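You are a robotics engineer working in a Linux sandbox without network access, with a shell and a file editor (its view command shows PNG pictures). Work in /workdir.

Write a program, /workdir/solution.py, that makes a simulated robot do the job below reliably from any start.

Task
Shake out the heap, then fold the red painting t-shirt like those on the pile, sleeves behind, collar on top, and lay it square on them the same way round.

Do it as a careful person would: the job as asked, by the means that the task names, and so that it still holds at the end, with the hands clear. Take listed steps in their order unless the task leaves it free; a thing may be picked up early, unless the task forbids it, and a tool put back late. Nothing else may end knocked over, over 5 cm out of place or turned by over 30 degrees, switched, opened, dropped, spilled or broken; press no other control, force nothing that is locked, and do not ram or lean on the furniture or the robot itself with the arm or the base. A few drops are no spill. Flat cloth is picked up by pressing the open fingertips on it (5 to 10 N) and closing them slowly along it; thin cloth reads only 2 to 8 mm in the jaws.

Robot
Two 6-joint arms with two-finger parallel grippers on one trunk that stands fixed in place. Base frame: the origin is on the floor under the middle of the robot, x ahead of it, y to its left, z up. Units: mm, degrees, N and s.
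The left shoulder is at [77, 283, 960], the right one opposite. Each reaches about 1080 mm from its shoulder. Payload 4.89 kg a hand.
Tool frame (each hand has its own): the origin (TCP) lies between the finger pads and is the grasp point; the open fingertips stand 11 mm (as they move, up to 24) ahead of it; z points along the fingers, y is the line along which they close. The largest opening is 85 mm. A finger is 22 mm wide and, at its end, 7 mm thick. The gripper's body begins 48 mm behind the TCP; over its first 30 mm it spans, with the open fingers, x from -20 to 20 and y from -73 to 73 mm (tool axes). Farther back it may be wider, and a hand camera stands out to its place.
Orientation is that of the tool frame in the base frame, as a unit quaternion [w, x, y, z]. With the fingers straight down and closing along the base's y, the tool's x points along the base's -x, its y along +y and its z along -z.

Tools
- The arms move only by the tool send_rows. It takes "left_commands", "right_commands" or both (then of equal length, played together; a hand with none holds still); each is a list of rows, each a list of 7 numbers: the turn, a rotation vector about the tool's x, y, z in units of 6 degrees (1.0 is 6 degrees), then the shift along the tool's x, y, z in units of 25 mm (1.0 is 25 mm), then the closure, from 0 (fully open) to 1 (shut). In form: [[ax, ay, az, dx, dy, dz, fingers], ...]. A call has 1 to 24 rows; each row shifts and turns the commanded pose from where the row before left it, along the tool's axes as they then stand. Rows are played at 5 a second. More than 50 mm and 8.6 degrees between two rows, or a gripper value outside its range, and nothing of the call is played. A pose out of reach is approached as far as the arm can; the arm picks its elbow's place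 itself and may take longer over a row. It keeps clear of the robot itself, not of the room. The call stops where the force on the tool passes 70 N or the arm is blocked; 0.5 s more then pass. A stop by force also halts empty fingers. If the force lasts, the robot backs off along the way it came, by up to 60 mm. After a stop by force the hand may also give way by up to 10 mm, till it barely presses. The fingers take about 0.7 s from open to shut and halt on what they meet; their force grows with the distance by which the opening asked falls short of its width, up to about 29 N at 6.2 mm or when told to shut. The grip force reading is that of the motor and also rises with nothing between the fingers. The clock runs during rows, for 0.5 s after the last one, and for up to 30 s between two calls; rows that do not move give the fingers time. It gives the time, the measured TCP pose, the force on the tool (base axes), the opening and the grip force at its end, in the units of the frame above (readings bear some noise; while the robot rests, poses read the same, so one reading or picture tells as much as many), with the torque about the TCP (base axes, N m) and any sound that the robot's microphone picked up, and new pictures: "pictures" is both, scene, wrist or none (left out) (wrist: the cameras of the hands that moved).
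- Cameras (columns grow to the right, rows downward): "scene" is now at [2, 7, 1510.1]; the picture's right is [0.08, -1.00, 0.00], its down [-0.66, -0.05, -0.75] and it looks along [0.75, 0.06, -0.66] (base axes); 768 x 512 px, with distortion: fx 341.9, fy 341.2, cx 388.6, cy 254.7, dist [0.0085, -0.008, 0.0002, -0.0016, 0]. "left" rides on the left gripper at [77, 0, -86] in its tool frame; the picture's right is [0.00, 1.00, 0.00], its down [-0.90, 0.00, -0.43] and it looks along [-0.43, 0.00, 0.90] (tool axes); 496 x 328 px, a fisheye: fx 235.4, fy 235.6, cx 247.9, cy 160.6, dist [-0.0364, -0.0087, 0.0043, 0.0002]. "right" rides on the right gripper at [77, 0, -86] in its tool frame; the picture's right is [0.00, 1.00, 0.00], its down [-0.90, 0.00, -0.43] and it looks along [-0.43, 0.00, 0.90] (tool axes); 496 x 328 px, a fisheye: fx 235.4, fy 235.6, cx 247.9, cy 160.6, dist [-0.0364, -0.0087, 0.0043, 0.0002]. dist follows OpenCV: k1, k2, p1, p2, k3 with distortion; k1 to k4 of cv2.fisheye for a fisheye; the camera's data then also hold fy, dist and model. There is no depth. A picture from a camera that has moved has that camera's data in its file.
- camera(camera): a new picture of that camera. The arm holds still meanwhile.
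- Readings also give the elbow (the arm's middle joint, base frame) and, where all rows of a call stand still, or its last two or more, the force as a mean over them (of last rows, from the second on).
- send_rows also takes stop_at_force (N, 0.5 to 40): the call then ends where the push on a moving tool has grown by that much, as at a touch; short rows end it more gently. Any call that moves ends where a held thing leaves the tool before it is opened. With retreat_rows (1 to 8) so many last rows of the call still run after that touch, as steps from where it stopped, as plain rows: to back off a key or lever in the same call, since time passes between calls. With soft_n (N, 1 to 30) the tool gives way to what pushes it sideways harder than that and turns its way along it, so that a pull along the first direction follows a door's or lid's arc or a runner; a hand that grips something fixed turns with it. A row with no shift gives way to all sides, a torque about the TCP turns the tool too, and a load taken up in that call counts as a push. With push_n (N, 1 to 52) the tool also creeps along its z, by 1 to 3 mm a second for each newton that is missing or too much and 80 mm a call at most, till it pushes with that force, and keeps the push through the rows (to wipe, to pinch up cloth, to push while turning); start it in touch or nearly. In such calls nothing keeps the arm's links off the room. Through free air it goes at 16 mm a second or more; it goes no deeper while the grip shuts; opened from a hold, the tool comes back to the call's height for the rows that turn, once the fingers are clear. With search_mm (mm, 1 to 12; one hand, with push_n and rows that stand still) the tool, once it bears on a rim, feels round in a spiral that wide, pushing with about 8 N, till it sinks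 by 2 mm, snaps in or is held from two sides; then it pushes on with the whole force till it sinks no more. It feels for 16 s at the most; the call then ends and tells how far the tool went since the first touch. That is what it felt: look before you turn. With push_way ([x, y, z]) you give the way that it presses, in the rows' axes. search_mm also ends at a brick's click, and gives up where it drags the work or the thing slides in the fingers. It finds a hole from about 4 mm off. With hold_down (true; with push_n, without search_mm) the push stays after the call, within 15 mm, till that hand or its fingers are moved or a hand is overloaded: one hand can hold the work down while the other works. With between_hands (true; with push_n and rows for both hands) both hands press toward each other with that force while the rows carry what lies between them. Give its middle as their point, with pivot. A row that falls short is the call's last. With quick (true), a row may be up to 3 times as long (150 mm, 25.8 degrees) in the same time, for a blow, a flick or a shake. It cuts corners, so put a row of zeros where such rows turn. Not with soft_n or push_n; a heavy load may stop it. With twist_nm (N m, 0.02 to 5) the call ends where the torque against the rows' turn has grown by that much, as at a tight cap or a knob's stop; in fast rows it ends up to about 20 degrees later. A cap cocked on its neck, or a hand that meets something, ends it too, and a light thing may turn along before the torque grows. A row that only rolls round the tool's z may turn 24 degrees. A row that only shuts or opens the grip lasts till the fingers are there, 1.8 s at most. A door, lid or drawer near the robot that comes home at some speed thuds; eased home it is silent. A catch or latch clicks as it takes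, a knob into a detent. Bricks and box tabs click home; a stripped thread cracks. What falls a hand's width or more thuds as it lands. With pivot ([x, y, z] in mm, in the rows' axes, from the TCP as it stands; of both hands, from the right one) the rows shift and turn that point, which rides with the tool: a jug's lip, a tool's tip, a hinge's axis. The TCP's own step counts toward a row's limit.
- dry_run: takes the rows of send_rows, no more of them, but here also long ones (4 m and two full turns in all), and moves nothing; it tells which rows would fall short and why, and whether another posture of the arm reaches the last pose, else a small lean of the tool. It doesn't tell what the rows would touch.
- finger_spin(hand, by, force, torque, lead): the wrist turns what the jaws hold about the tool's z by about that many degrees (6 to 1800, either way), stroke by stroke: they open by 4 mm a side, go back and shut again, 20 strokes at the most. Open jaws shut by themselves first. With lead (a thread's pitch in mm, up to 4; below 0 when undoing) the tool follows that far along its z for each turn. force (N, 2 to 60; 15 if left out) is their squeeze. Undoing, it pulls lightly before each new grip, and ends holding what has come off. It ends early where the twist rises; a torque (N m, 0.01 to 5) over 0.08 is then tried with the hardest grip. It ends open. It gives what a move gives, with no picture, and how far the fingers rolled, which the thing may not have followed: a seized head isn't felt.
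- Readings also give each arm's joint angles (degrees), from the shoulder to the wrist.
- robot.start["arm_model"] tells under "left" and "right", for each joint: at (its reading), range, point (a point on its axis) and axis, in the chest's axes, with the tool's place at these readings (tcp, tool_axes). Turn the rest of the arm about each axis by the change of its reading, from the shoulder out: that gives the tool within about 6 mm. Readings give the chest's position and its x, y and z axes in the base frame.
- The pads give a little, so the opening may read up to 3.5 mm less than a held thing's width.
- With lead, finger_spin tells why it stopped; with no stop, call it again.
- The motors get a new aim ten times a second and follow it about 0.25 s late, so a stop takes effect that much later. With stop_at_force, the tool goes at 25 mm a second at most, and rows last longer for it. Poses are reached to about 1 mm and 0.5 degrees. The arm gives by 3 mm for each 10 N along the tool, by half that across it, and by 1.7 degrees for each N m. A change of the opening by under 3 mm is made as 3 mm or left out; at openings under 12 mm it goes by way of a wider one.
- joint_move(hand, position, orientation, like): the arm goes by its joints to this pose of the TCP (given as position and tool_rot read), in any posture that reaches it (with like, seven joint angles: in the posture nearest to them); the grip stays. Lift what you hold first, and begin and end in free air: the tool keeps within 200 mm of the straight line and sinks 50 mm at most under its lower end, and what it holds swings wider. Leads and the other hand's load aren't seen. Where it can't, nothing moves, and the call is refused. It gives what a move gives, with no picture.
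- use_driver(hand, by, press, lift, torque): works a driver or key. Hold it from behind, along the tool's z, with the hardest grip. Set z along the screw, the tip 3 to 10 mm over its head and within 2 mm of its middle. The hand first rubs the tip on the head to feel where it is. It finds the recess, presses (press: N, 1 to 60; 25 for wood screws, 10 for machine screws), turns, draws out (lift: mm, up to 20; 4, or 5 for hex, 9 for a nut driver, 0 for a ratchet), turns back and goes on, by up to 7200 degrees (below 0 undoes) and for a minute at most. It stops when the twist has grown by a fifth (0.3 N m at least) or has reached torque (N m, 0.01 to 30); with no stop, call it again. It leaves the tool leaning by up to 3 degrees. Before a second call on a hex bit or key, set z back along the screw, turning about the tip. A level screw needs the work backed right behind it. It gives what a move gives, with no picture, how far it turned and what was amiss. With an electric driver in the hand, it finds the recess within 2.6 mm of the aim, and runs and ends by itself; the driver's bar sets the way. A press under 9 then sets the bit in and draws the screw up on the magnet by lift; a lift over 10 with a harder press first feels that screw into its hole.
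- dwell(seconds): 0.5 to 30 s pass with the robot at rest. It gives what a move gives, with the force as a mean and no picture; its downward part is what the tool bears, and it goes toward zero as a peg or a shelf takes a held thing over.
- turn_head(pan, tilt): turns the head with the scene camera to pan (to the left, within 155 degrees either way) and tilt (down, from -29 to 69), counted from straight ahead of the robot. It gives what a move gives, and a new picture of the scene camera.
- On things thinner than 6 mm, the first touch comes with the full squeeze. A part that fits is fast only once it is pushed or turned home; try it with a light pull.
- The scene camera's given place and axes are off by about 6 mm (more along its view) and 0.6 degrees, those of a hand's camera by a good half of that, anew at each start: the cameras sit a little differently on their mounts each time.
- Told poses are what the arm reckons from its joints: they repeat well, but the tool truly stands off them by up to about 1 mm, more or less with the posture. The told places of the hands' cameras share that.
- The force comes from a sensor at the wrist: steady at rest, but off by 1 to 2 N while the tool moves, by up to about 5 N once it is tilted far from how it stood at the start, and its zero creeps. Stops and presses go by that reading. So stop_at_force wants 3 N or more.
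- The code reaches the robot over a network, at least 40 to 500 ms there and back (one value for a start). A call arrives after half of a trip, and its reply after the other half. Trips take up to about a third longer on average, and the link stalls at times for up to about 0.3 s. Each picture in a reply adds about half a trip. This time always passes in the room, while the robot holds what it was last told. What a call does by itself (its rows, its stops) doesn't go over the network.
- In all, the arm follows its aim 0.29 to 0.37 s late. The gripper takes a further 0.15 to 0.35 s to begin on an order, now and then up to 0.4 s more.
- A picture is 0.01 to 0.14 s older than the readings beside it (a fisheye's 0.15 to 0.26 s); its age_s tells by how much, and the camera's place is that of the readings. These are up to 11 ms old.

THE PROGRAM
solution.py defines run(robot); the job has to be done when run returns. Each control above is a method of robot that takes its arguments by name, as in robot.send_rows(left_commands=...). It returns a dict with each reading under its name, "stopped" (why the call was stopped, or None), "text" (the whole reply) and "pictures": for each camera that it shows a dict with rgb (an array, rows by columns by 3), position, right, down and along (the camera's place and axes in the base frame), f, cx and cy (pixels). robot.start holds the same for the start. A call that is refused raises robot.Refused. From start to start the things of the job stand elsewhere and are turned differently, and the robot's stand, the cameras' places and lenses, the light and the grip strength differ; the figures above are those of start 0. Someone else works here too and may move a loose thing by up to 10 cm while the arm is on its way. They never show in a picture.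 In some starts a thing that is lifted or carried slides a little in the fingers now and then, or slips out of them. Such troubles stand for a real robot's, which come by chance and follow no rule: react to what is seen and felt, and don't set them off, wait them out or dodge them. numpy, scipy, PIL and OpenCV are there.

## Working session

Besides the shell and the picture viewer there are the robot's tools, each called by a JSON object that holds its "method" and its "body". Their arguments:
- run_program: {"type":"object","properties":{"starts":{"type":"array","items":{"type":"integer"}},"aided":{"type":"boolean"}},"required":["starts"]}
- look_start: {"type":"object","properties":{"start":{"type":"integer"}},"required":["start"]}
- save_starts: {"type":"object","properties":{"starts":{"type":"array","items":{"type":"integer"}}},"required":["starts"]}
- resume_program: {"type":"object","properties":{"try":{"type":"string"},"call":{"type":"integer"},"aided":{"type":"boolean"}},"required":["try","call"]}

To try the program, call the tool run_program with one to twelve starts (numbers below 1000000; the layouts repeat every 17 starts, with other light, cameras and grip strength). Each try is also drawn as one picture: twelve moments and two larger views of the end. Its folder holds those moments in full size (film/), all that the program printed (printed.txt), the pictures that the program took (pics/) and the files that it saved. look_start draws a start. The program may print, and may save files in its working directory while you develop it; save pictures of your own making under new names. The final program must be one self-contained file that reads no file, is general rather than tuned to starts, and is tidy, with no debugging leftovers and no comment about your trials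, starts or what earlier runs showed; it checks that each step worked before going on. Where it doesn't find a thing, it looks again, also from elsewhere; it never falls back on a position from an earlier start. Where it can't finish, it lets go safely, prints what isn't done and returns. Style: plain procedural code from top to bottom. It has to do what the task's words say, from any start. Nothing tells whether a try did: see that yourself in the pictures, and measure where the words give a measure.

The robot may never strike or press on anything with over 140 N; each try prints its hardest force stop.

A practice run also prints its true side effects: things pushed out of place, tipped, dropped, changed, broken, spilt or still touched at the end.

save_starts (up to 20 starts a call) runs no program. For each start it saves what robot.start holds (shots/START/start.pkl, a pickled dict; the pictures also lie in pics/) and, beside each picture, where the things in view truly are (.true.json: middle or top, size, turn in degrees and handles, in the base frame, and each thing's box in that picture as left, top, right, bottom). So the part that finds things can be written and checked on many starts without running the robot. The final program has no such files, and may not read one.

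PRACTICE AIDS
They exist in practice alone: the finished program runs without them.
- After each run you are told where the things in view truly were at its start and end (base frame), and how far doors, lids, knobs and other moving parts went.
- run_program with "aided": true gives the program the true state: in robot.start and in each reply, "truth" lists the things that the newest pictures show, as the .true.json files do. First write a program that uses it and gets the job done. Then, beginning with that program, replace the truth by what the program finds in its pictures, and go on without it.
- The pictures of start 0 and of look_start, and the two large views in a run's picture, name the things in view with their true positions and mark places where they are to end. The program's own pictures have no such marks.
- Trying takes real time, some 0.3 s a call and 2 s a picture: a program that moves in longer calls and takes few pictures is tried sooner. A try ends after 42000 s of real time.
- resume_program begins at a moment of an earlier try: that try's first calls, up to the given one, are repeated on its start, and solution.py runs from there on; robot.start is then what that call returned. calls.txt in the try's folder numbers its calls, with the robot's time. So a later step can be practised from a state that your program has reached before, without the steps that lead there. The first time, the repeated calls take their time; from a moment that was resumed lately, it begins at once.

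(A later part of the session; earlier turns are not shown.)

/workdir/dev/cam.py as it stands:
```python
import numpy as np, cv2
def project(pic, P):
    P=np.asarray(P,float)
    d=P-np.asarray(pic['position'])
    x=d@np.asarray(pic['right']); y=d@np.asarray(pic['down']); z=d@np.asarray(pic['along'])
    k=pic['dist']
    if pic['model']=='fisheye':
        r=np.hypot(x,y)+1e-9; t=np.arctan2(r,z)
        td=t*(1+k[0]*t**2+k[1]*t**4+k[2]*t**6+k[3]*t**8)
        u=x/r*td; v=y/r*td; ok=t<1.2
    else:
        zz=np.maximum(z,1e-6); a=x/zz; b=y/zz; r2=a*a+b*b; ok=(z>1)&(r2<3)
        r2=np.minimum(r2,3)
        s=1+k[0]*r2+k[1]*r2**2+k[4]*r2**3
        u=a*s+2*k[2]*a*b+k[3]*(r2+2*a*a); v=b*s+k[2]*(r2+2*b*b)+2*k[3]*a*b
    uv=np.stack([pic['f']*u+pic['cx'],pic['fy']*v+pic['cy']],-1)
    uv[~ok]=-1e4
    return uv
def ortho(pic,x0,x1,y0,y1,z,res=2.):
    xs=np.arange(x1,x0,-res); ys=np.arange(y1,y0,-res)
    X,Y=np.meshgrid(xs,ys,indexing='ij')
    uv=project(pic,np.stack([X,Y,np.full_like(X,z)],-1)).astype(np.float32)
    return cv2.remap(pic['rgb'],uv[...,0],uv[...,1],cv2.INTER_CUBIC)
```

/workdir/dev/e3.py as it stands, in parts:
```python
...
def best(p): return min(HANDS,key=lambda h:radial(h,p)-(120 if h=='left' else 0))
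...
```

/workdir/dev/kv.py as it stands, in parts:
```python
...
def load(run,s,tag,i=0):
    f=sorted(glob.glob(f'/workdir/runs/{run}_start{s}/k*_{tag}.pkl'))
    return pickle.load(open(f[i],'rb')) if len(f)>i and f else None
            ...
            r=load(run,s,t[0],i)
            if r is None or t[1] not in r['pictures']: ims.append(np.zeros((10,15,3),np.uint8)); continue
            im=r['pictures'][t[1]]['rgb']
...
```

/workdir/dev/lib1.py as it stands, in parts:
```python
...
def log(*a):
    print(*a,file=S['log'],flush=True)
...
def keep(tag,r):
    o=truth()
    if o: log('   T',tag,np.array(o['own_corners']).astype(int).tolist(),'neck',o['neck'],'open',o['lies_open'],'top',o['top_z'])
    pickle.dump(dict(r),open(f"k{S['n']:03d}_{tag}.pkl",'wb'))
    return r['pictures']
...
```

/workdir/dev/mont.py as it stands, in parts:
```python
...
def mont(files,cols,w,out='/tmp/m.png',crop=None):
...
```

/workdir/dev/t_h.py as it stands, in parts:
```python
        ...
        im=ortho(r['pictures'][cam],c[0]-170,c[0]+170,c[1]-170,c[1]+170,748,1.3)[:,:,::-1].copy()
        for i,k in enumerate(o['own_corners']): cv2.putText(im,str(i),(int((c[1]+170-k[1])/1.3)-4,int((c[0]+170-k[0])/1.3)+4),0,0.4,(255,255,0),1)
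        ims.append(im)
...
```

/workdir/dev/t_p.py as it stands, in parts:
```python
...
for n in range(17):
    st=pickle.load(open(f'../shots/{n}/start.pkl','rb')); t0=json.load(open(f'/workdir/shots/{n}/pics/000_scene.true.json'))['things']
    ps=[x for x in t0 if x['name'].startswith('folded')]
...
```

View /tmp/m.png

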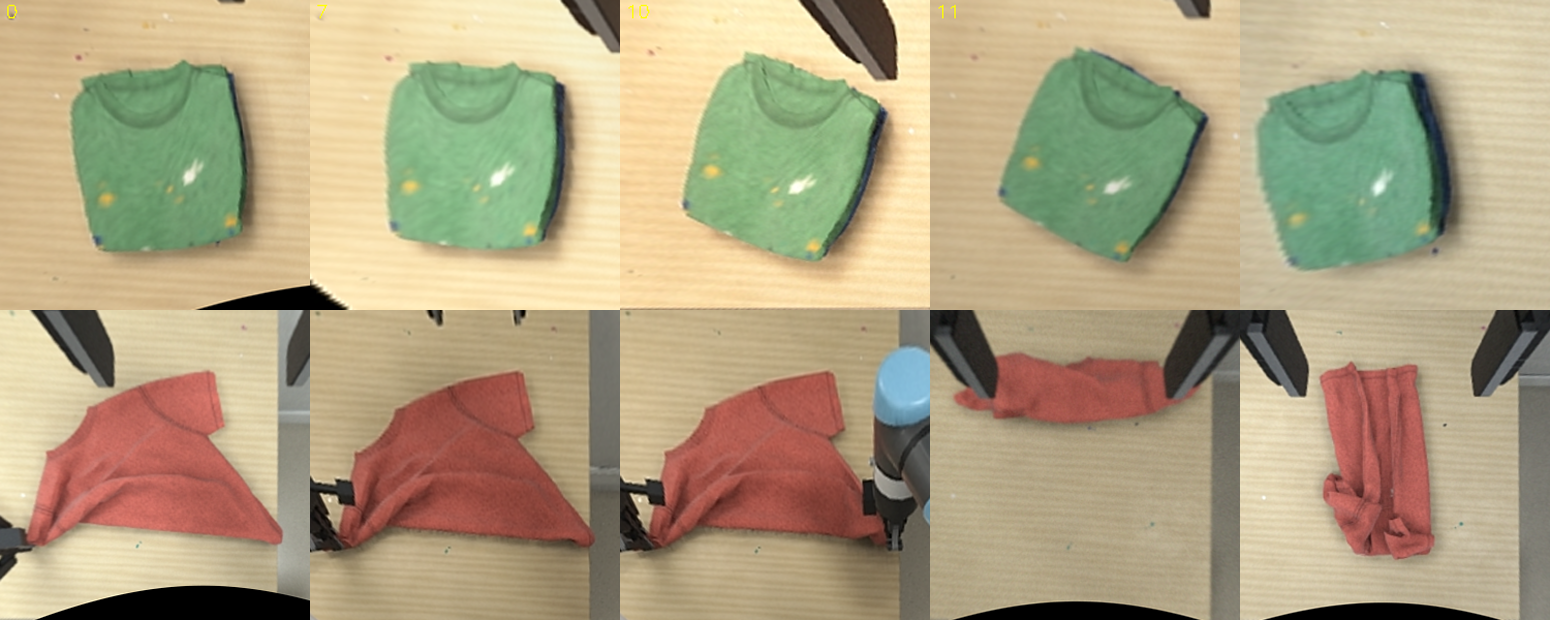

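```bash
cd /workdir/dev; cat > t_p2.py <<'E'
import kv,mont,cv2,numpy as np,pickle,glob,json
from cam import *
ims=[]
for s,tag,cam,box in ((18,'diag','right',(350,850,-80,520)),(1,'flat','left',(350,850,-80,520)),(29,'laid','scene',(300,800,-130,470))):
    r=kv.load('007',s,tag); t=r['truth']; t=t['things'] if isinstance(t,dict) else t
    o=[x for x in t if x['name'].startswith('red')][0]
    im=ortho(r['pictures'][cam],*box,742,1.)[:,:,::-1].copy()
    for i,k in enumerate(o['own_corners']+[o['neck']]): cv2.circle(im,(int(box[3]-k[1]),int(box[1]-k[0])),3,(255,255,0),-1); cv2.putText(im,str(i),(int(box[3]-k[1])+4,int(box[1]-k[0])),0,0.6,(255,255,0),2)
    ims.append(im); print(o['own_corners'],o['neck'],o['lies_open'])
mont.mont(ims,3,530)
L={0:(-1,[440,-80]),1:(-1,[286,-31]),2:(-46,[261,39]),3:(-45,[248,43]),4:(-1,[247,-90]),5:(1,[255,-205]),6:(-45,[177,-168]),7:(0,[350,-80]),8:(0,[200,-50]),9:(0,[242,-420]),10:(0,[437,-88]),11:(0,[337,108]),12:(0,[240,-82]),13:(0,[493,173]),14:(0,[254,-141]),15:(0,[339,-105]),16:(0,[213,-40])}
for n,(th,O) in L.items():
    t0=json.load(open(f'/workdir/shots/{n}/pics/000_scene.true.json'))['things']+json.load(open(f'/workdir/shots/{n}/pics/000_left.true.json'))['things']
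    ps=[x for x in t0 if x['name'].startswith('folded')]
    if not ps: print(n,'none'); continue
    o=max(ps,key=lambda x:x['centre'][2]); c,sn=np.cos(np.radians(th)),np.sin(np.radians(th)); M=np.array([[c,sn],[-sn,c]])
    p=M@(np.array(o['centre'][:2])-O); a=np.radians(o['yaw']+90-th); A=np.array([np.cos(a),np.sin(a)]); B=np.array([-A[1],A[0]])
    print(n,p.round(),round(np.degrees(a)),'far right corner',(p+122*A-107*B).round(),'near right',(p-122*A-107*B).round())
E
python3 t_p2.py
```

```text
[[461.0, -50.0, 734.0], [672.0, 177.0, 743.0], [443.0, 453.0, 761.0], [779.0, 99.0, 747.0]] [656.0, 359.0, 746.0] 0.57
[[792.0, 78.0, 742.0], [759.0, 427.0, 747.0], [459.0, 425.0, 769.0], [448.0, -11.0, 753.0]] [533.0, 240.0, 748.0] 0.72
[[717.0, -25.0, 745.0], [728.0, 325.0, 749.0], [415.0, 379.0, 761.0], [403.0, -61.0, 777.0]] [494.0, 175.0, 752.0] 0.69
0 [205. 721.] 9 far right corner [343. 634.] near right [102. 596.]
1 none
2 none
3 none
4 [155. 690.] 3 far right corner [282. 589.] near right [ 39. 577.]
5 none
6 none
7 [209. 704.] -1 far right corner [329. 595.] near right [ 85. 599.]
8 none
9 none
10 [205. 651.] -18 far right corner [288. 512.] near right [ 56. 587.]
11 [219. 668.] -25 far right corner [284. 519.] near right [ 63. 623.]
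12 none
13 none
14 [167. 654.] 5 far right corner [298. 558.] near right [ 55. 537.]
15 none
16 none
```

View /tmp/m.png

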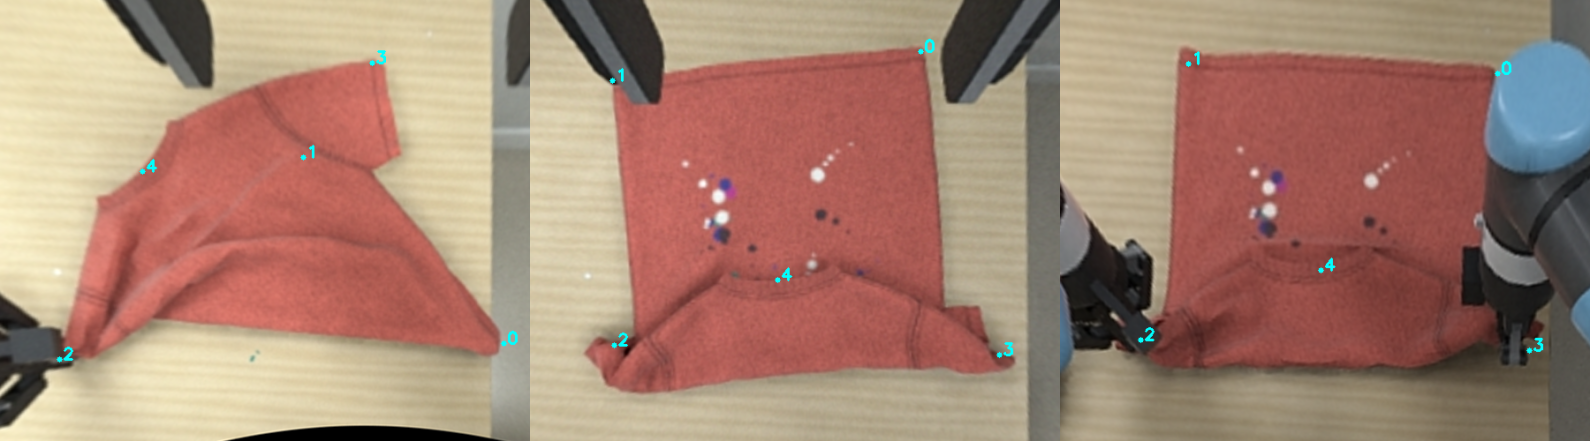

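```bash
cd /workdir/dev; cat > a_base.py <<'E'
"""Shake out the red t-shirt, fold it like those on the pile and lay it on them.

Plans are made in the table's frame: the origin is the near right corner of its
top, x runs to the wall, y to the left and z up. Millimetres and degrees.
"""
import cv2
import numpy as np
from scipy.spatial.transform import Rotation, Slerp

HANDS = ('left', 'right')
SIDE = {'left': 1, 'right': -1}
UP = np.array([0.0, 0.0, 1.0])
USUAL_TABLE_HEIGHT = 740.0      # first guess; the top is then felt with a finger
SHELF_DEPTH = 345.0             # room kept free for the shelf, out from the wall
SHELF_HEIGHT = 612.0            # ... and from this height over the table upward
CELL = 2.0                      # size of a cell in views from above
GRID_X = np.arange(-130.0, 800.0, CELL)
GRID_Y = np.arange(-160.0, 1300.0, CELL)

S = {}                          # the robot, its newest readings, the table's frame


class Trouble(Exception):
    """A step did not work."""


# ---------------------------------------------------------------- geometry

def way(angle):
    return np.array([np.cos(np.radians(angle)), np.sin(np.radians(angle)), 0.0])


def heading(vector):
    return float(np.degrees(np.arctan2(vector[1], vector[0])))


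def wrap(angle):
    return (angle + 180.0) % 360.0 - 180.0


def length(vector):
    return float(np.linalg.norm(vector))


def unit(vector):
    return vector / (length(vector) + 1e-9)


def at(point, z):
    return np.array([point[0], point[1], z], float)


def down(yaw):
    """Fingers straight down, closing along yaw + 90, the camera facing along yaw."""
    return Rotation.from_euler('yz', [180.0, yaw], degrees=True)


def lean(toward, angle):
    """The turn that swings downward fingers toward a heading."""
    return Rotation.from_rotvec(way(toward - 90.0) * np.radians(angle))


def spin(angle):
    return Rotation.from_euler('z', angle, degrees=True)


def set_frame(angle, origin, depth):
    S.update(turn=spin(-angle), origin=np.array(origin, float), wall=depth)
    S['base'] = {hand: in_frame([60.0, 420.0 * SIDE[hand], 960.0]) for hand in HANDS}


def in_frame(point):
    return S['turn'].apply(np.asarray(point, float) - S['origin'])


# ---------------------------------------------------------------- the arms

def pose(hand):
    w, x, y, z = S['now'][hand + '_tool_rot']
    return in_frame(S['now'][hand + '_position']), S['turn'] * Rotation.from_quat([x, y, z, w])


def yaw_of(hand):
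    return heading(pose(hand)[1].apply([0, 1, 0])) - 90.0


def bearing(hand, point):
    return heading(point - S['base'][hand])


def distance(hand, point):
    return length((point - S['base'][hand])[:2])


def finger_length(gap):
    """How far the fingertips stand ahead of the TCP at this opening."""
    return 11.0 + 0.935 * (np.sqrt(57.15 ** 2 - (gap / 2 - 4.9) ** 2) - 43.0)


def arm_balls(hand, point, rot):
    """Balls (x, y, z, radius) that hold the arm in this pose; None if it is out of reach."""
    base, axes = S['base'][hand], rot.as_matrix()
    wrist = point - 242.0 * axes[:, 2] - base
    out = np.hypot(wrist[0], wrist[1])
    if out < 150.0:
        return None
    ahead = way(heading(wrist) + SIDE[hand] * np.degrees(np.arcsin(134.0 / out)))
    across = np.array([-ahead[1], ahead[0], 0.0])
    knuckle = wrist - 100.0 * unit(np.cross(axes[:, 2], across))
    r, z = knuckle @ ahead, knuckle[2]
    bend = (r * r + z * z - 425.0 ** 2 - 392.0 ** 2) / (2 * 425.0 * 392.0)
    if bend > np.cos(np.radians(20.0)):
        return None
    rise = np.arctan2(r, z) - np.arctan2(392.0 * np.sqrt(max(1 - bend ** 2, 0.0)), 425.0 + 392.0 * bend)
    elbow = 425.0 * (ahead * np.sin(rise) + UP * np.cos(rise))
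    end = ahead * r + UP * z
    tool = point - base
    balls = [(elbow, 70), (elbow - SIDE[hand] * 138.0 * across, 75), (elbow * 0.67 + end * 0.33, 50),
             (elbow * 0.33 + end * 0.67, 50), (end, 65), (knuckle, 65), (wrist, 68),
             (tool - 165.0 * axes[:, 2], 45), (tool - 90.0 * axes[:, 2], 55), (tool + axes @ [77, 0, -100], 35)]
    return np.array([[*(base + centre), radius] for centre, radius in balls])


def lean_to_reach(hand, point, rot):
    for angle in range(0, 75, 3):
        if arm_balls(hand, point, lean(bearing(hand, point), angle) * rot) is not None:
            return angle
    raise Trouble('a place is out of reach of the %s arm' % hand)


def clear_of_shelf(hand, point, rot):
    """The nearest place to this one at which the arm stays off the shelf and the wall."""
    corner = np.array([S['wall'] - SHELF_DEPTH, -15.0, SHELF_HEIGHT])
    for _ in range(40):
        balls = arm_balls(hand, point, rot)
        if balls is None:
            break
        inside = balls[:, :3] - corner
        room = np.linalg.norm(np.minimum(inside, 0.0), axis=1) - balls[:, 3]
        worst = np.argmin(room)
        if np.max(balls[:, 0] + balls[:, 3]) > S['wall'] - 25.0:
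            point = point - [8.0, 0.0, 0.0]
        elif room[worst] < 8.0:
            point = point - ([8.0, 0.0, 0.0] if inside[worst, 0] < inside[worst, 2] else [0.0, 0.0, 8.0])
        else:
            break
    return point


def handy_yaw(hand, point, closing):
    """Of the yaws that close along this heading, the one that suits the wrist best."""
    middle = bearing(hand, point) + SIDE[hand] * 10.0
    now = middle + wrap(yaw_of(hand) - middle)
    yaws = [middle + wrap(closing + side - middle) for side in (90.0, -90.0)]
    return min(yaws, key=lambda yaw: abs(yaw - now) + 0.3 * abs(yaw - middle) + 999 * (abs(yaw - middle) > 135))


def call(control, **arguments):
    try:
        reply = getattr(S['robot'], control)(**arguments)
    except S['robot'].Refused as refusal:
        raise Trouble('the robot refused a move: %s' % refusal)
    S['now'].update(reply)
    dev_reply(control, arguments, reply)  #dev
    return reply


def between(first, second, count):
    turns = Slerp([0, 1], Rotation.concatenate([first[1], second[1]]))
    return [(first[0] + (second[0] - first[0]) * t, turns(t), second[2]) for t in np.arange(1, count + 1) / count]


def rows_needed(first, second, step, turn):
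    return int(np.ceil(max(length(second[0] - first[0]) / step,
                           np.degrees((first[1].inv() * second[1]).magnitude()) / turn, 1e-3)))


def commanded(hand):
    """The pose that the next rows start from; a pinch leaves it a little deeper than measured."""
    point, rot = pose(hand)
    return point + rot.apply([0, 0, S['pressed'][hand]]), rot, S['closure'][hand]


def move(*legs, **options):
    """Play legs like dict(left=(point, rot, closure), right=..., step=mm a row, rows=at least).

    What a leg leaves out stays as it is. A tool leans outward where its arm would fall short.
    """
    hands = [hand for hand in HANDS if any(hand in leg for leg in legs)]
    paths = {hand: [commanded(hand)] for hand in hands}
    for leg in legs:
        goals = {}
        for hand in hands:
            given = tuple(leg.get(hand, ())) + (None,) * 3
            goals[hand] = tuple(old if new is None else new for old, new in zip(paths[hand][-1], given))
        step = leg.get('step', 45.0)
        turn = leg.get('turn', np.clip(step / 5.0, 8.0, 24.0))
        count = max([leg.get('rows', 1)] + [rows_needed(paths[hand][-1], goals[hand], step, turn) for hand in hands])
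        for hand in hands:
            paths[hand] += between(paths[hand][-1], goals[hand], count)
    for hand, path in paths.items():
        need = np.array([lean_to_reach(hand, point, rot) for point, rot, _ in path[1:]])
        index = np.arange(len(need))
        need = np.max(need - 6 * abs(index[:, None] - index), axis=1)
        for i, (point, rot, closure) in enumerate(path[1:]):
            rot = lean(bearing(hand, point), need[i]) * rot
            path[i + 1] = (clear_of_shelf(hand, point, rot), rot, closure)
            dev_guard(hand, point, path[i + 1][0], need[i])  #dev
    return play(paths, **options)


def play(paths, pictures='none', **options):
    """Send the paths; the last 24 rows go in one call, so that a swing keeps its timing."""
    steps = {hand: path[:1] for hand, path in paths.items()}
    for i in range(1, len(next(iter(paths.values())))):
        count = max(rows_needed(path[i - 1], path[i], 149.0, 25.5) for path in paths.values())
        for hand, path in paths.items():
            steps[hand] += between(path[i - 1], path[i], count)
    total = len(next(iter(steps.values())))
    first = 1
    for last in sorted(range(total, 1, -24)):
        rows = {}
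        for hand in steps:
            poses = [commanded(hand)] + steps[hand][first:last]
            rows[hand + '_commands'] = [
                [*map(float, np.degrees((old[1].inv() * new[1]).as_rotvec()) / 6.0),
                 *map(float, old[1].inv().apply(new[0] - old[0]) / 25.0), float(new[2])]
                for old, new in zip(poses, poses[1:])]
            S['pressed'][hand], S['closure'][hand] = 0.0, poses[-1][2]
        if any(length(row[:3]) > 1.42 or length(row[3:6]) > 1.99 for each in rows.values() for row in each):
            options['quick'] = True
        reply = call('send_rows', pictures=pictures if last == total else 'none', **rows, **options)
        if 'stop_at_force' in options:
            return reply
        if reply['stopped']:
            raise Trouble('a move was stopped: %s' % reply['stopped'])
        if any(length(pose(hand)[0] - steps[hand][last - 1][0]) > 20.0 for hand in steps):
            raise Trouble('an arm fell short')
        first = last
    return reply


def closure_for(gap):
    return 1.0 - gap / 85.0


def parked():
    """A place for the right hand beside the table, out of the left arm's way."""
    base = S['base']['right']
    y = min(base[1], -230.0)
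    point = np.array([base[0] + np.sqrt(max(420.0 ** 2 - (y - base[1]) ** 2, 0.0)), y, 270.0])
    return point, down(bearing('right', point) + 30.0), 0.0


def looking(hand, point, height, tilt=12.0):
    """The pose in which the hand's camera is over this point, as far as the arm reaches upright."""
    rot = lean(90.0 * SIDE[hand], tilt) * down(-90.0 * SIDE[hand])
    place = at(point, height) - rot.apply([77, 0, -86])
    outward = way(bearing(hand, place))
    place += outward * max(330.0 - distance(hand, place), 0.0)
    while arm_balls(hand, place, rot) is None and distance(hand, place) > 500.0:
        place -= outward * 10.0
    return place, rot, 0.0


def feel_height(point, guess):
    """The height of what lies at this point, felt with the shut left hand."""
    rot = down(-90.0)
    move(dict(left=(at(point, guess + 150.0), rot, 1.0), step=110), dict(left=(at(point, guess + 50.0),), step=40))
    reply = move(dict(left=(at(point, guess - 5.0),), step=5), stop_at_force=4.0)
    if not reply['stopped']:
        raise Trouble('felt nothing under the hand')
    return pose('left')[0][2] - finger_length(0.0)


E
cat > b_see.py <<'E'
# ---------------------------------------------------------------- seeing

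def tints(rgb):
    """Redness, yellowness and brightness, as logarithms so that shade changes them little."""
    logs = np.log(cv2.GaussianBlur(rgb.astype(np.float32), (0, 0), 0.7) + 6.0)
    return logs[..., 0] - logs[..., 1], logs[..., 1] - logs[..., 2], logs[..., 1]


def is_red(rgb):
    red, yellow, _ = tints(rgb)
    return (red > 0.5) & (red - yellow > 0.3) & (rgb[..., 0] > 25)


def disc(radius):
    size = 2 * int(round(radius / CELL)) + 1
    return cv2.getStructuringElement(cv2.MORPH_ELLIPSE, (size, size))


def morph(mask, operation, radius):
    return cv2.morphologyEx(mask.astype(np.uint8), operation, disc(radius)) > 0


def largest(mask):
    """The largest patch of the mask, with its holes filled."""
    outlines = cv2.findContours(mask.astype(np.uint8), cv2.RETR_EXTERNAL, cv2.CHAIN_APPROX_NONE)[0]
    patch = np.zeros(mask.shape, np.uint8)
    if outlines:
        cv2.drawContours(patch, [max(outlines, key=cv2.contourArea)], -1, 1, -1)
    return patch > 0


def points(mask):
    rows, columns = np.nonzero(mask)
    return np.stack([GRID_X[rows], GRID_Y[columns], np.zeros(len(rows))], axis=1)


def from_above(picture, level):
    """The picture redrawn on the table's grid, true for things at this height; black where unseen."""
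    axes = S['turn'].apply(np.array([picture['right'], picture['down'], picture['along']], float))
    camera = in_frame(picture['position'])
    dx, dy = (GRID_X - camera[0]).astype(np.float32)[:, None], (GRID_Y - camera[1]).astype(np.float32)
    x, y, z = [dx * float(axis[0]) + dy * float(axis[1]) + float((level - camera[2]) * axis[2]) for axis in axes]
    k = [float(value) for value in picture['dist']]
    if picture['model'] == 'fisheye':
        r = np.hypot(x, y) + 1e-6
        t = np.arctan2(r, z)
        t2 = t * t
        scale = t * (1 + t2 * (k[0] + t2 * (k[1] + t2 * (k[2] + t2 * k[3])))) / r
        u, v, seen = x * scale, y * scale, t < 1.05
    else:
        a, b = x / np.maximum(z, 1.0), y / np.maximum(z, 1.0)
        r2 = np.minimum(a * a + b * b, 3.0)
        scale = 1 + r2 * (k[0] + r2 * (k[1] + r2 * k[4]))
        u = a * scale + 2 * k[2] * a * b + k[3] * (r2 + 2 * a * a)
        v = b * scale + k[2] * (r2 + 2 * b * b) + 2 * k[3] * a * b
        seen = r2 < 3.0
    columns = np.where(seen, picture['f'] * u + picture['cx'], -9).astype(np.float32)
    rows = np.where(seen, picture['fy'] * v + picture['cy'], -9).astype(np.float32)
    return cv2.remap(picture['rgb'], columns, rows, cv2.INTER_LINEAR)


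def find_cloth(pictures, level=4.0):
    """The cells that the red shirt covers in any of these pictures."""
    red = np.any([is_red(from_above(picture, level)) for picture in pictures], axis=0)
    cloth = largest(morph(red, cv2.MORPH_CLOSE, 4.0))
    dev_cloth(pictures, level, cloth)  #dev
    if cloth.sum() * CELL ** 2 < 3000.0:
        raise Trouble('the red shirt is not in view')
    return cloth


def find_table(picture):
    """The heading, near right corner and depth of the table under the red heap, or None."""
    heap = largest(is_red(picture['rgb'])).astype(np.uint8)
    if heap.sum() < 300:
        return None
    red, yellow, light = tints(cv2.GaussianBlur(picture['rgb'], (0, 0), 1.2))
    ring = cv2.dilate(heap, np.ones((61, 61), np.uint8)) > cv2.dilate(heap, np.ones((21, 21), np.uint8))
    ring &= yellow >= np.median(yellow[ring])
    red, yellow, shade = [each - np.median(each[ring]) for each in (red, yellow, light)]
    top = (abs(red) < 0.07) & (yellow > -0.11) & (yellow < 0.15) & (shade > -0.6)
    top &= np.hypot(*np.gradient(cv2.GaussianBlur(light, (0, 0), 1.0))) < 0.016
    top = largest(cv2.morphologyEx(top.astype(np.uint8), cv2.MORPH_OPEN, np.ones((5, 5), np.uint8)))
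    top = cv2.dilate(top.astype(np.uint8), np.ones((7, 7), np.uint8))
    if top.sum() < 8000:
        return None
    pixels = cv2.findContours(top, cv2.RETR_EXTERNAL, cv2.CHAIN_APPROX_NONE)[0][0].astype(float)
    lens = np.array([[picture['f'], 0, picture['cx']], [0, picture['fy'], picture['cy']], [0, 0, 1]])
    flat = cv2.undistortPoints(pixels, lens, np.asarray(picture['dist'], float))[:, 0]
    rays = flat[:, :1] * picture['right'] + flat[:, 1:] * picture['down'] + picture['along']
    rim = picture['position'] + rays * (USUAL_TABLE_HEIGHT - picture['position'][2]) / rays[:, 2:]
    fits = []
    for angle in np.arange(-70.0, 30.0, 0.25):
        x, y = rim @ way(angle), rim @ way(angle + 90.0)
        edges = [(x, np.percentile(x, 1)), (x, np.percentile(x, 99)), (y, np.percentile(y, 1))]
        fits.append((sum(np.sum(abs(values - edge) < 8.0) for values, edge in edges), angle, edges))
    _, angle, edges = max(fits, key=lambda fit: fit[0])
    near, far, right = [np.median(values[abs(values - edge) < 12.0]) for values, edge in edges]
    return angle, at(way(angle) * near + way(angle + 90.0) * right, USUAL_TABLE_HEIGHT), far - near


def rectangle(cells):
    """The middle, heading, length and width of the rectangle that fits these cells best."""
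    fits = []
    for angle in np.arange(-45.0, 45.0, 1.0):
        spans = [np.percentile(cells[::5] @ way(angle + turn), [3, 97]) for turn in (0.0, 90.0)]
        fits.append((np.ptp(spans[0]) * np.ptp(spans[1]), angle))
    angle = min(fits)[1]
    x, y = [np.percentile(cells @ way(angle + turn), [0.4, 99.6]) for turn in (0.0, 90.0)]
    return way(angle) * x.mean() + way(angle + 90.0) * y.mean(), angle, np.ptp(x) + CELL, np.ptp(y) + CELL


def find_pile(picture, level):
    """The top shirt of the pile: middle, heading of the collar, length and width; or None."""
    view = from_above(picture, level)
    red, yellow, light = tints(view)
    on_table = np.zeros(red.shape, bool)
    on_table[np.ix_(GRID_X > 0, GRID_Y > 0)] = True
    on_table &= morph(view.max(axis=2) > 20, cv2.MORPH_ERODE, 4.0)
    if on_table.sum() < 9000:
        return None
    foreign = np.hypot(red - np.median(red[on_table]), yellow - np.median(yellow[on_table])) > 0.3
    dyed = on_table & foreign & (np.hypot(red, yellow) > 0.22) & ~is_red(view)
    pile = largest(morph(dyed, cv2.MORPH_OPEN, 10.0))
    if pile.sum() * CELL ** 2 < 20000.0:
        return None
    tint = np.median(red[pile]), np.median(yellow[pile])
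    alike = on_table & (np.hypot(red - tint[0], yellow - tint[1]) < 0.25)
    top = largest(morph(morph(alike, cv2.MORPH_CLOSE, 6.0), cv2.MORPH_OPEN, 6.0))
    middle, angle, along, across = rectangle(points(top))
    inner = morph(top, cv2.MORPH_ERODE, 12.0) & morph(alike, cv2.MORPH_ERODE, 6.0)
    seams = cv2.morphologyEx(cv2.GaussianBlur(light, (0, 0), 1.5), cv2.MORPH_BLACKHAT, disc(16.0))[inner]
    cells = points(inner) - middle
    ends = []
    for turn in (0.0, 90.0, 180.0, 270.0):
        size = (along, across) if turn % 180.0 == 0 else (across, along)
        neck = (cells @ way(angle + turn) > size[0] / 2 - 85.0) & (abs(cells @ way(angle + turn + 90.0)) < 70.0)
        ends.append((np.mean(seams[neck]) if neck.any() else 0.0, wrap(angle + turn), size))
    _, angle, size = max(ends)
    dev_log('pile', middle.round(), angle, np.round(size), [round(float(e[0]), 3) for e in ends], round(top.sum() * CELL ** 2 / size[0] / size[1], 2))  #dev
    return dict(middle=middle, angle=angle, length=size[0], width=size[1], tint=tint)


def corner(cloth, angle):
    """The cloth's farthest point toward this heading, and the heading in which that part points."""
    cells = points(cloth)
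    reach = cells @ way(angle)
    tip = cells[reach > reach.max() - 4.0].mean(axis=0)
    near = cells[np.linalg.norm(cells - tip, axis=1) < 60.0]
    return tip, heading(tip - near.mean(axis=0))


def loose_end(cloth):
    """The end of the largest part that sticks out of a heap, and its heading."""
    cells = points(cloth)
    body = morph(cloth, cv2.MORPH_OPEN, 50.0)
    lobe = largest(morph(cloth & ~body, cv2.MORPH_OPEN, 8.0))
    if not body.any() or lobe.sum() * CELL ** 2 < 500.0:
        middle = cells.mean(axis=0)
        return corner(cloth, heading(cells[np.argmax(np.linalg.norm(cells - middle, axis=1))] - middle))
    part = points(lobe)
    middle = part.mean(axis=0)
    angle = heading(middle - cells[np.linalg.norm(cells - middle, axis=1) < 110.0].mean(axis=0))
    return middle + way(angle) * np.percentile((part - middle) @ way(angle), 98), angle


def hem_corners(cloth, angle):
    """The left and right corner of a straight, square end toward this heading; or None."""
    left, right = corner(cloth, angle + 45.0)[0], corner(cloth, angle - 45.0)[0]
    width, outward = length(left - right), heading(left - right) - 90.0
    cells = points(cloth) - (left + right) / 2
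    cells = cells[cells @ way(outward) > -170.0]
    inside = np.sum((cells @ way(outward) < 5.0) & (abs(cells @ way(outward + 90.0)) < width / 2 + 5.0))
    match = inside / (len(cells) + width * 170.0 / CELL ** 2 - inside + 1.0)
    dev_log('hem', left.round(), right.round(), round(width), round(match, 2))  #dev
    return (left, right) if width > 260.0 and match > 0.8 else None


def paint_spots(pictures, cloth):
    """How many light spots of paint show on the cloth; they are on the shirt's front."""
    inner = morph(cloth, cv2.MORPH_ERODE, 14.0)
    counts = []
    for picture in pictures:
        view = from_above(picture, 4.0)
        red, light = is_red(view), tints(view)[2]
        if np.sum(inner & red) > 500:
            spots = inner & largest(red) & ~red & (light > np.median(light[inner & red]) + 0.35)
            sizes = cv2.connectedComponentsWithStats(spots.astype(np.uint8))[2][1:, 4] * CELL ** 2
            counts.append(int(np.sum((sizes > 12.0) & (sizes < 900.0))))
    return max(counts, default=0)


def measure(cloth, angle):
    """A lengthwise cloth that points about this way: the middle of its near end, its heading and
    length, and its left and right edge in slices of 10 mm (distance along, left, right)."""
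    cells = points(cloth)
    origin = cells.mean(axis=0)
    for last in (False, False, True):
        along, across = (cells - origin) @ way(angle), (cells - origin) @ way(angle + 90.0)
        middle = along[abs(across) < 80.0]
        near, far = np.percentile(middle, 0.5) - CELL, np.percentile(middle, 99.5) + CELL
        slices = np.array([(x - near, np.max(edge), np.min(edge)) for x in np.arange(near + 15.0, far - 10.0, 10.0)
                           for edge in [across[abs(along - x) < 5.0]] if len(edge)])
        origin = origin + way(angle) * near
        if last:
            return origin, angle, far - near, slices
        x, y = slices[:, 0], slices[:, 1:].mean(axis=1)
        i, j = np.triu_indices(len(x), len(x) // 3)
        slope = np.median((y[j] - y[i]) / (x[j] - x[i]))
        origin = origin + way(angle + 90.0) * np.median(y - slope * x)
        angle += np.degrees(np.arctan(slope))


def cloth_shift(picture, cloth, point, level):
    """By how much the outline round this point has to be shifted to match a closer picture."""
    row, column = np.searchsorted(GRID_X, point[0]), np.searchsorted(GRID_Y, point[1])
    close = largest(is_red(from_above(picture, level)))
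    wide = np.pad(close, 40)[row + 12:row + 69, column + 12:column + 69].astype(np.float32)
    patch = np.pad(cloth, 40)[row + 20:row + 61, column + 20:column + 61].astype(np.float32)
    steps = np.arange(-8, 9)
    misfit = cv2.matchTemplate(wide, patch, cv2.TM_SQDIFF) / patch.size
    i, j = np.unravel_index(np.argmin(misfit + 0.0007 * (steps[:, None] ** 2 + steps ** 2)), misfit.shape)
    dev_log('shift', steps[i] * CELL, steps[j] * CELL, round(float(misfit[i, j]), 3))  #dev
    return np.array([steps[i], steps[j], 0.0]) * CELL if misfit[i, j] < 0.2 else None


E
cat > t_see.py <<'E'
import pickle,json,time,kv
def dev_log(*a): print('  ',*a)
def dev_cloth(*a): pass
exec(open('a_base.py').read()); exec(open('b_see.py').read())
def frame(n):
    st=pickle.load(open(f'../shots/{n%17}/start.pkl','rb')); t=find_table(st['pictures']['scene']); set_frame(*t); return st,t
for n in (0,4,7,10,11,14):
    t0=time.time(); st,t=frame(n); t1=time.time()
    tr=json.load(open(f'/workdir/shots/{n}/pics/000_scene.true.json'))['things']+json.load(open(f'/workdir/shots/{n}/pics/000_left.true.json'))['things']
    o=max([x for x in tr if x['name'].startswith('folded')],key=lambda x:x['centre'][2])
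    p=find_pile(st['pictures']['left'],36); print(n,np.round(t[0]),t[1].round(),round(t[2]),'true',in_frame(o['centre']).round(),o['yaw']+90-t[0],'%.2f %.2f'%(t1-t0,time.time()-t1))
for s in [5,14,12,4,16,1,22,31,29,21,33,18]:
    frame(s); r=kv.load('007',s,'heap'); o=[x for x in r['truth'] if x['name'].startswith('red')][0]
    c=find_cloth([r['pictures']['left']],10); p,a=loose_end(c); print(s,(p-in_frame(o['own_corners'][2])).round()[:2],round(a),end=' | ')
print()
for s,tag,cam in ((18,'diag','right'),(1,'flat','left'),(29,'laid','scene'),(1,'laid','scene')):
    frame(s); r=kv.load('007',s,tag); c=find_cloth([r['pictures'][cam]]); print(s,tag,hem_corners(c,0) is not None,paint_spots([r['pictures'][cam]],c),corner(c,-25))
frame(1); r=kv.load('007',1,'side',1); c=find_cloth([r['pictures']['left']]); m=measure(c,0); print(m[:3]); print(m[3].round().T)
E
python3 t_see.py
```

```text
   pile [206. 713.   0.] 6.0 [221. 205.] [0.044, 0.023, 0.013, 0.014] 0.94
0 -1.0 [438. -80. 740.] 808 true [210. 720.  31.] 8.75 0.09 0.06
4 -1.0 [246. -90. 740.] 773 true [159. 689.  31.] 2.75 0.07 0.03
   pile [202. 696.   0.] -2.0 [224. 210.] [0.04, 0.02, 0.012, 0.013] 0.94
7 -0.0 [349. -80. 740.] 785 true [204. 705.  31.] -0.5 0.07 0.05
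   pile [198. 646.   0.] -16.0 [225. 207.] [0.043, 0.018, 0.012, 0.015] 0.94
10 -0.0 [436. -88. 740.] 765 true [200. 653.  31.] -17.5 0.08 0.05
   pile [220. 650.   0.] -26.0 [220. 202.] [0.039, 0.023, 0.013, 0.014] 0.94
11 0.0 [336. 107. 740.] 779 true [220. 669.  31.] -25.0 0.07 0.05
   pile [166. 646.   0.] 4.0 [223. 205.] [0.04, 0.021, 0.013, 0.015] 0.94
14 0.0 [ 253. -141.  740.] 761 true [170. 653.  31.] 4.75 0.08 0.05
5 [ 4. 15.] 9 | 14 [ 2. 12.] 2 | 12 [15.  9.] -30 | 4 [9. 9.] -21 | 16 [10. 15.] -20 | 1 [10. 12.] -15 | 22 [ 5. 16.] 8 | 31 [10.  7.] 3 | 29 [16.  7.] -28 | 21 [11. 10.] -22 | 33 [ 9. 18.] -18 | 18 [10. 12.] -15 | 
   hem [412. 359.   0.] [483. 131.   0.] 239 0.69
18 diag False 0 (array([484.        , 133.07692308,   0.        ]), -34.52363155821316)
   hem [450. 457.   0.] [502. 120.   0.] 341 1.0
1 flat True 8 (array([502.54545455, 122.        ,   0.        ]), -35.84922719100734)
   hem [492. 413.   0.] [477.  73.   0.] 340 1.03
29 laid True 7 (array([477.625,  75.875,   0.   ]), -45.928898753979794)
   hem [463. 465.   0.] [492. 126.   0.] 340 1.04
1 laid True 8 (array([492.83333333, 128.16666667,   0.        ]), -35.34863932062404)
(array([134.58117102, 246.98773683,   0.        ]), np.float64(6.7002279339090745), np.float64(366.304000596173))
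[[ 15.  25.  35.  45.  55.  65.  75.  85.  95. 105. 115. 125. 135. 145.
  155. 165. 175. 185. 195. 205. 215. 225. 235. 245. 255. 265. 275. 285.
  295. 305. 315. 325. 335. 345. 355.]
 [ 61.  68.  73.  76.  81.  85.  89.  92.  91.  97. 104. 111. 110. 109.
  106. 101.  73.  76.  78.  79.  79.  79.  82.  83.  86.  86.  86.  87.
   87.  88.  89.  88.  91.  93.  93.]
 [-88. -89. -86. -85. -85. -86. -87. -87. -87. -88. -90. -91. -90. -91.
  -92. -91. -90. -91. -91. -90. -90. -90. -89. -90. -90. -88. -88. -87.
  -87. -87. -84. -82. -85. -86. -88.]]
```

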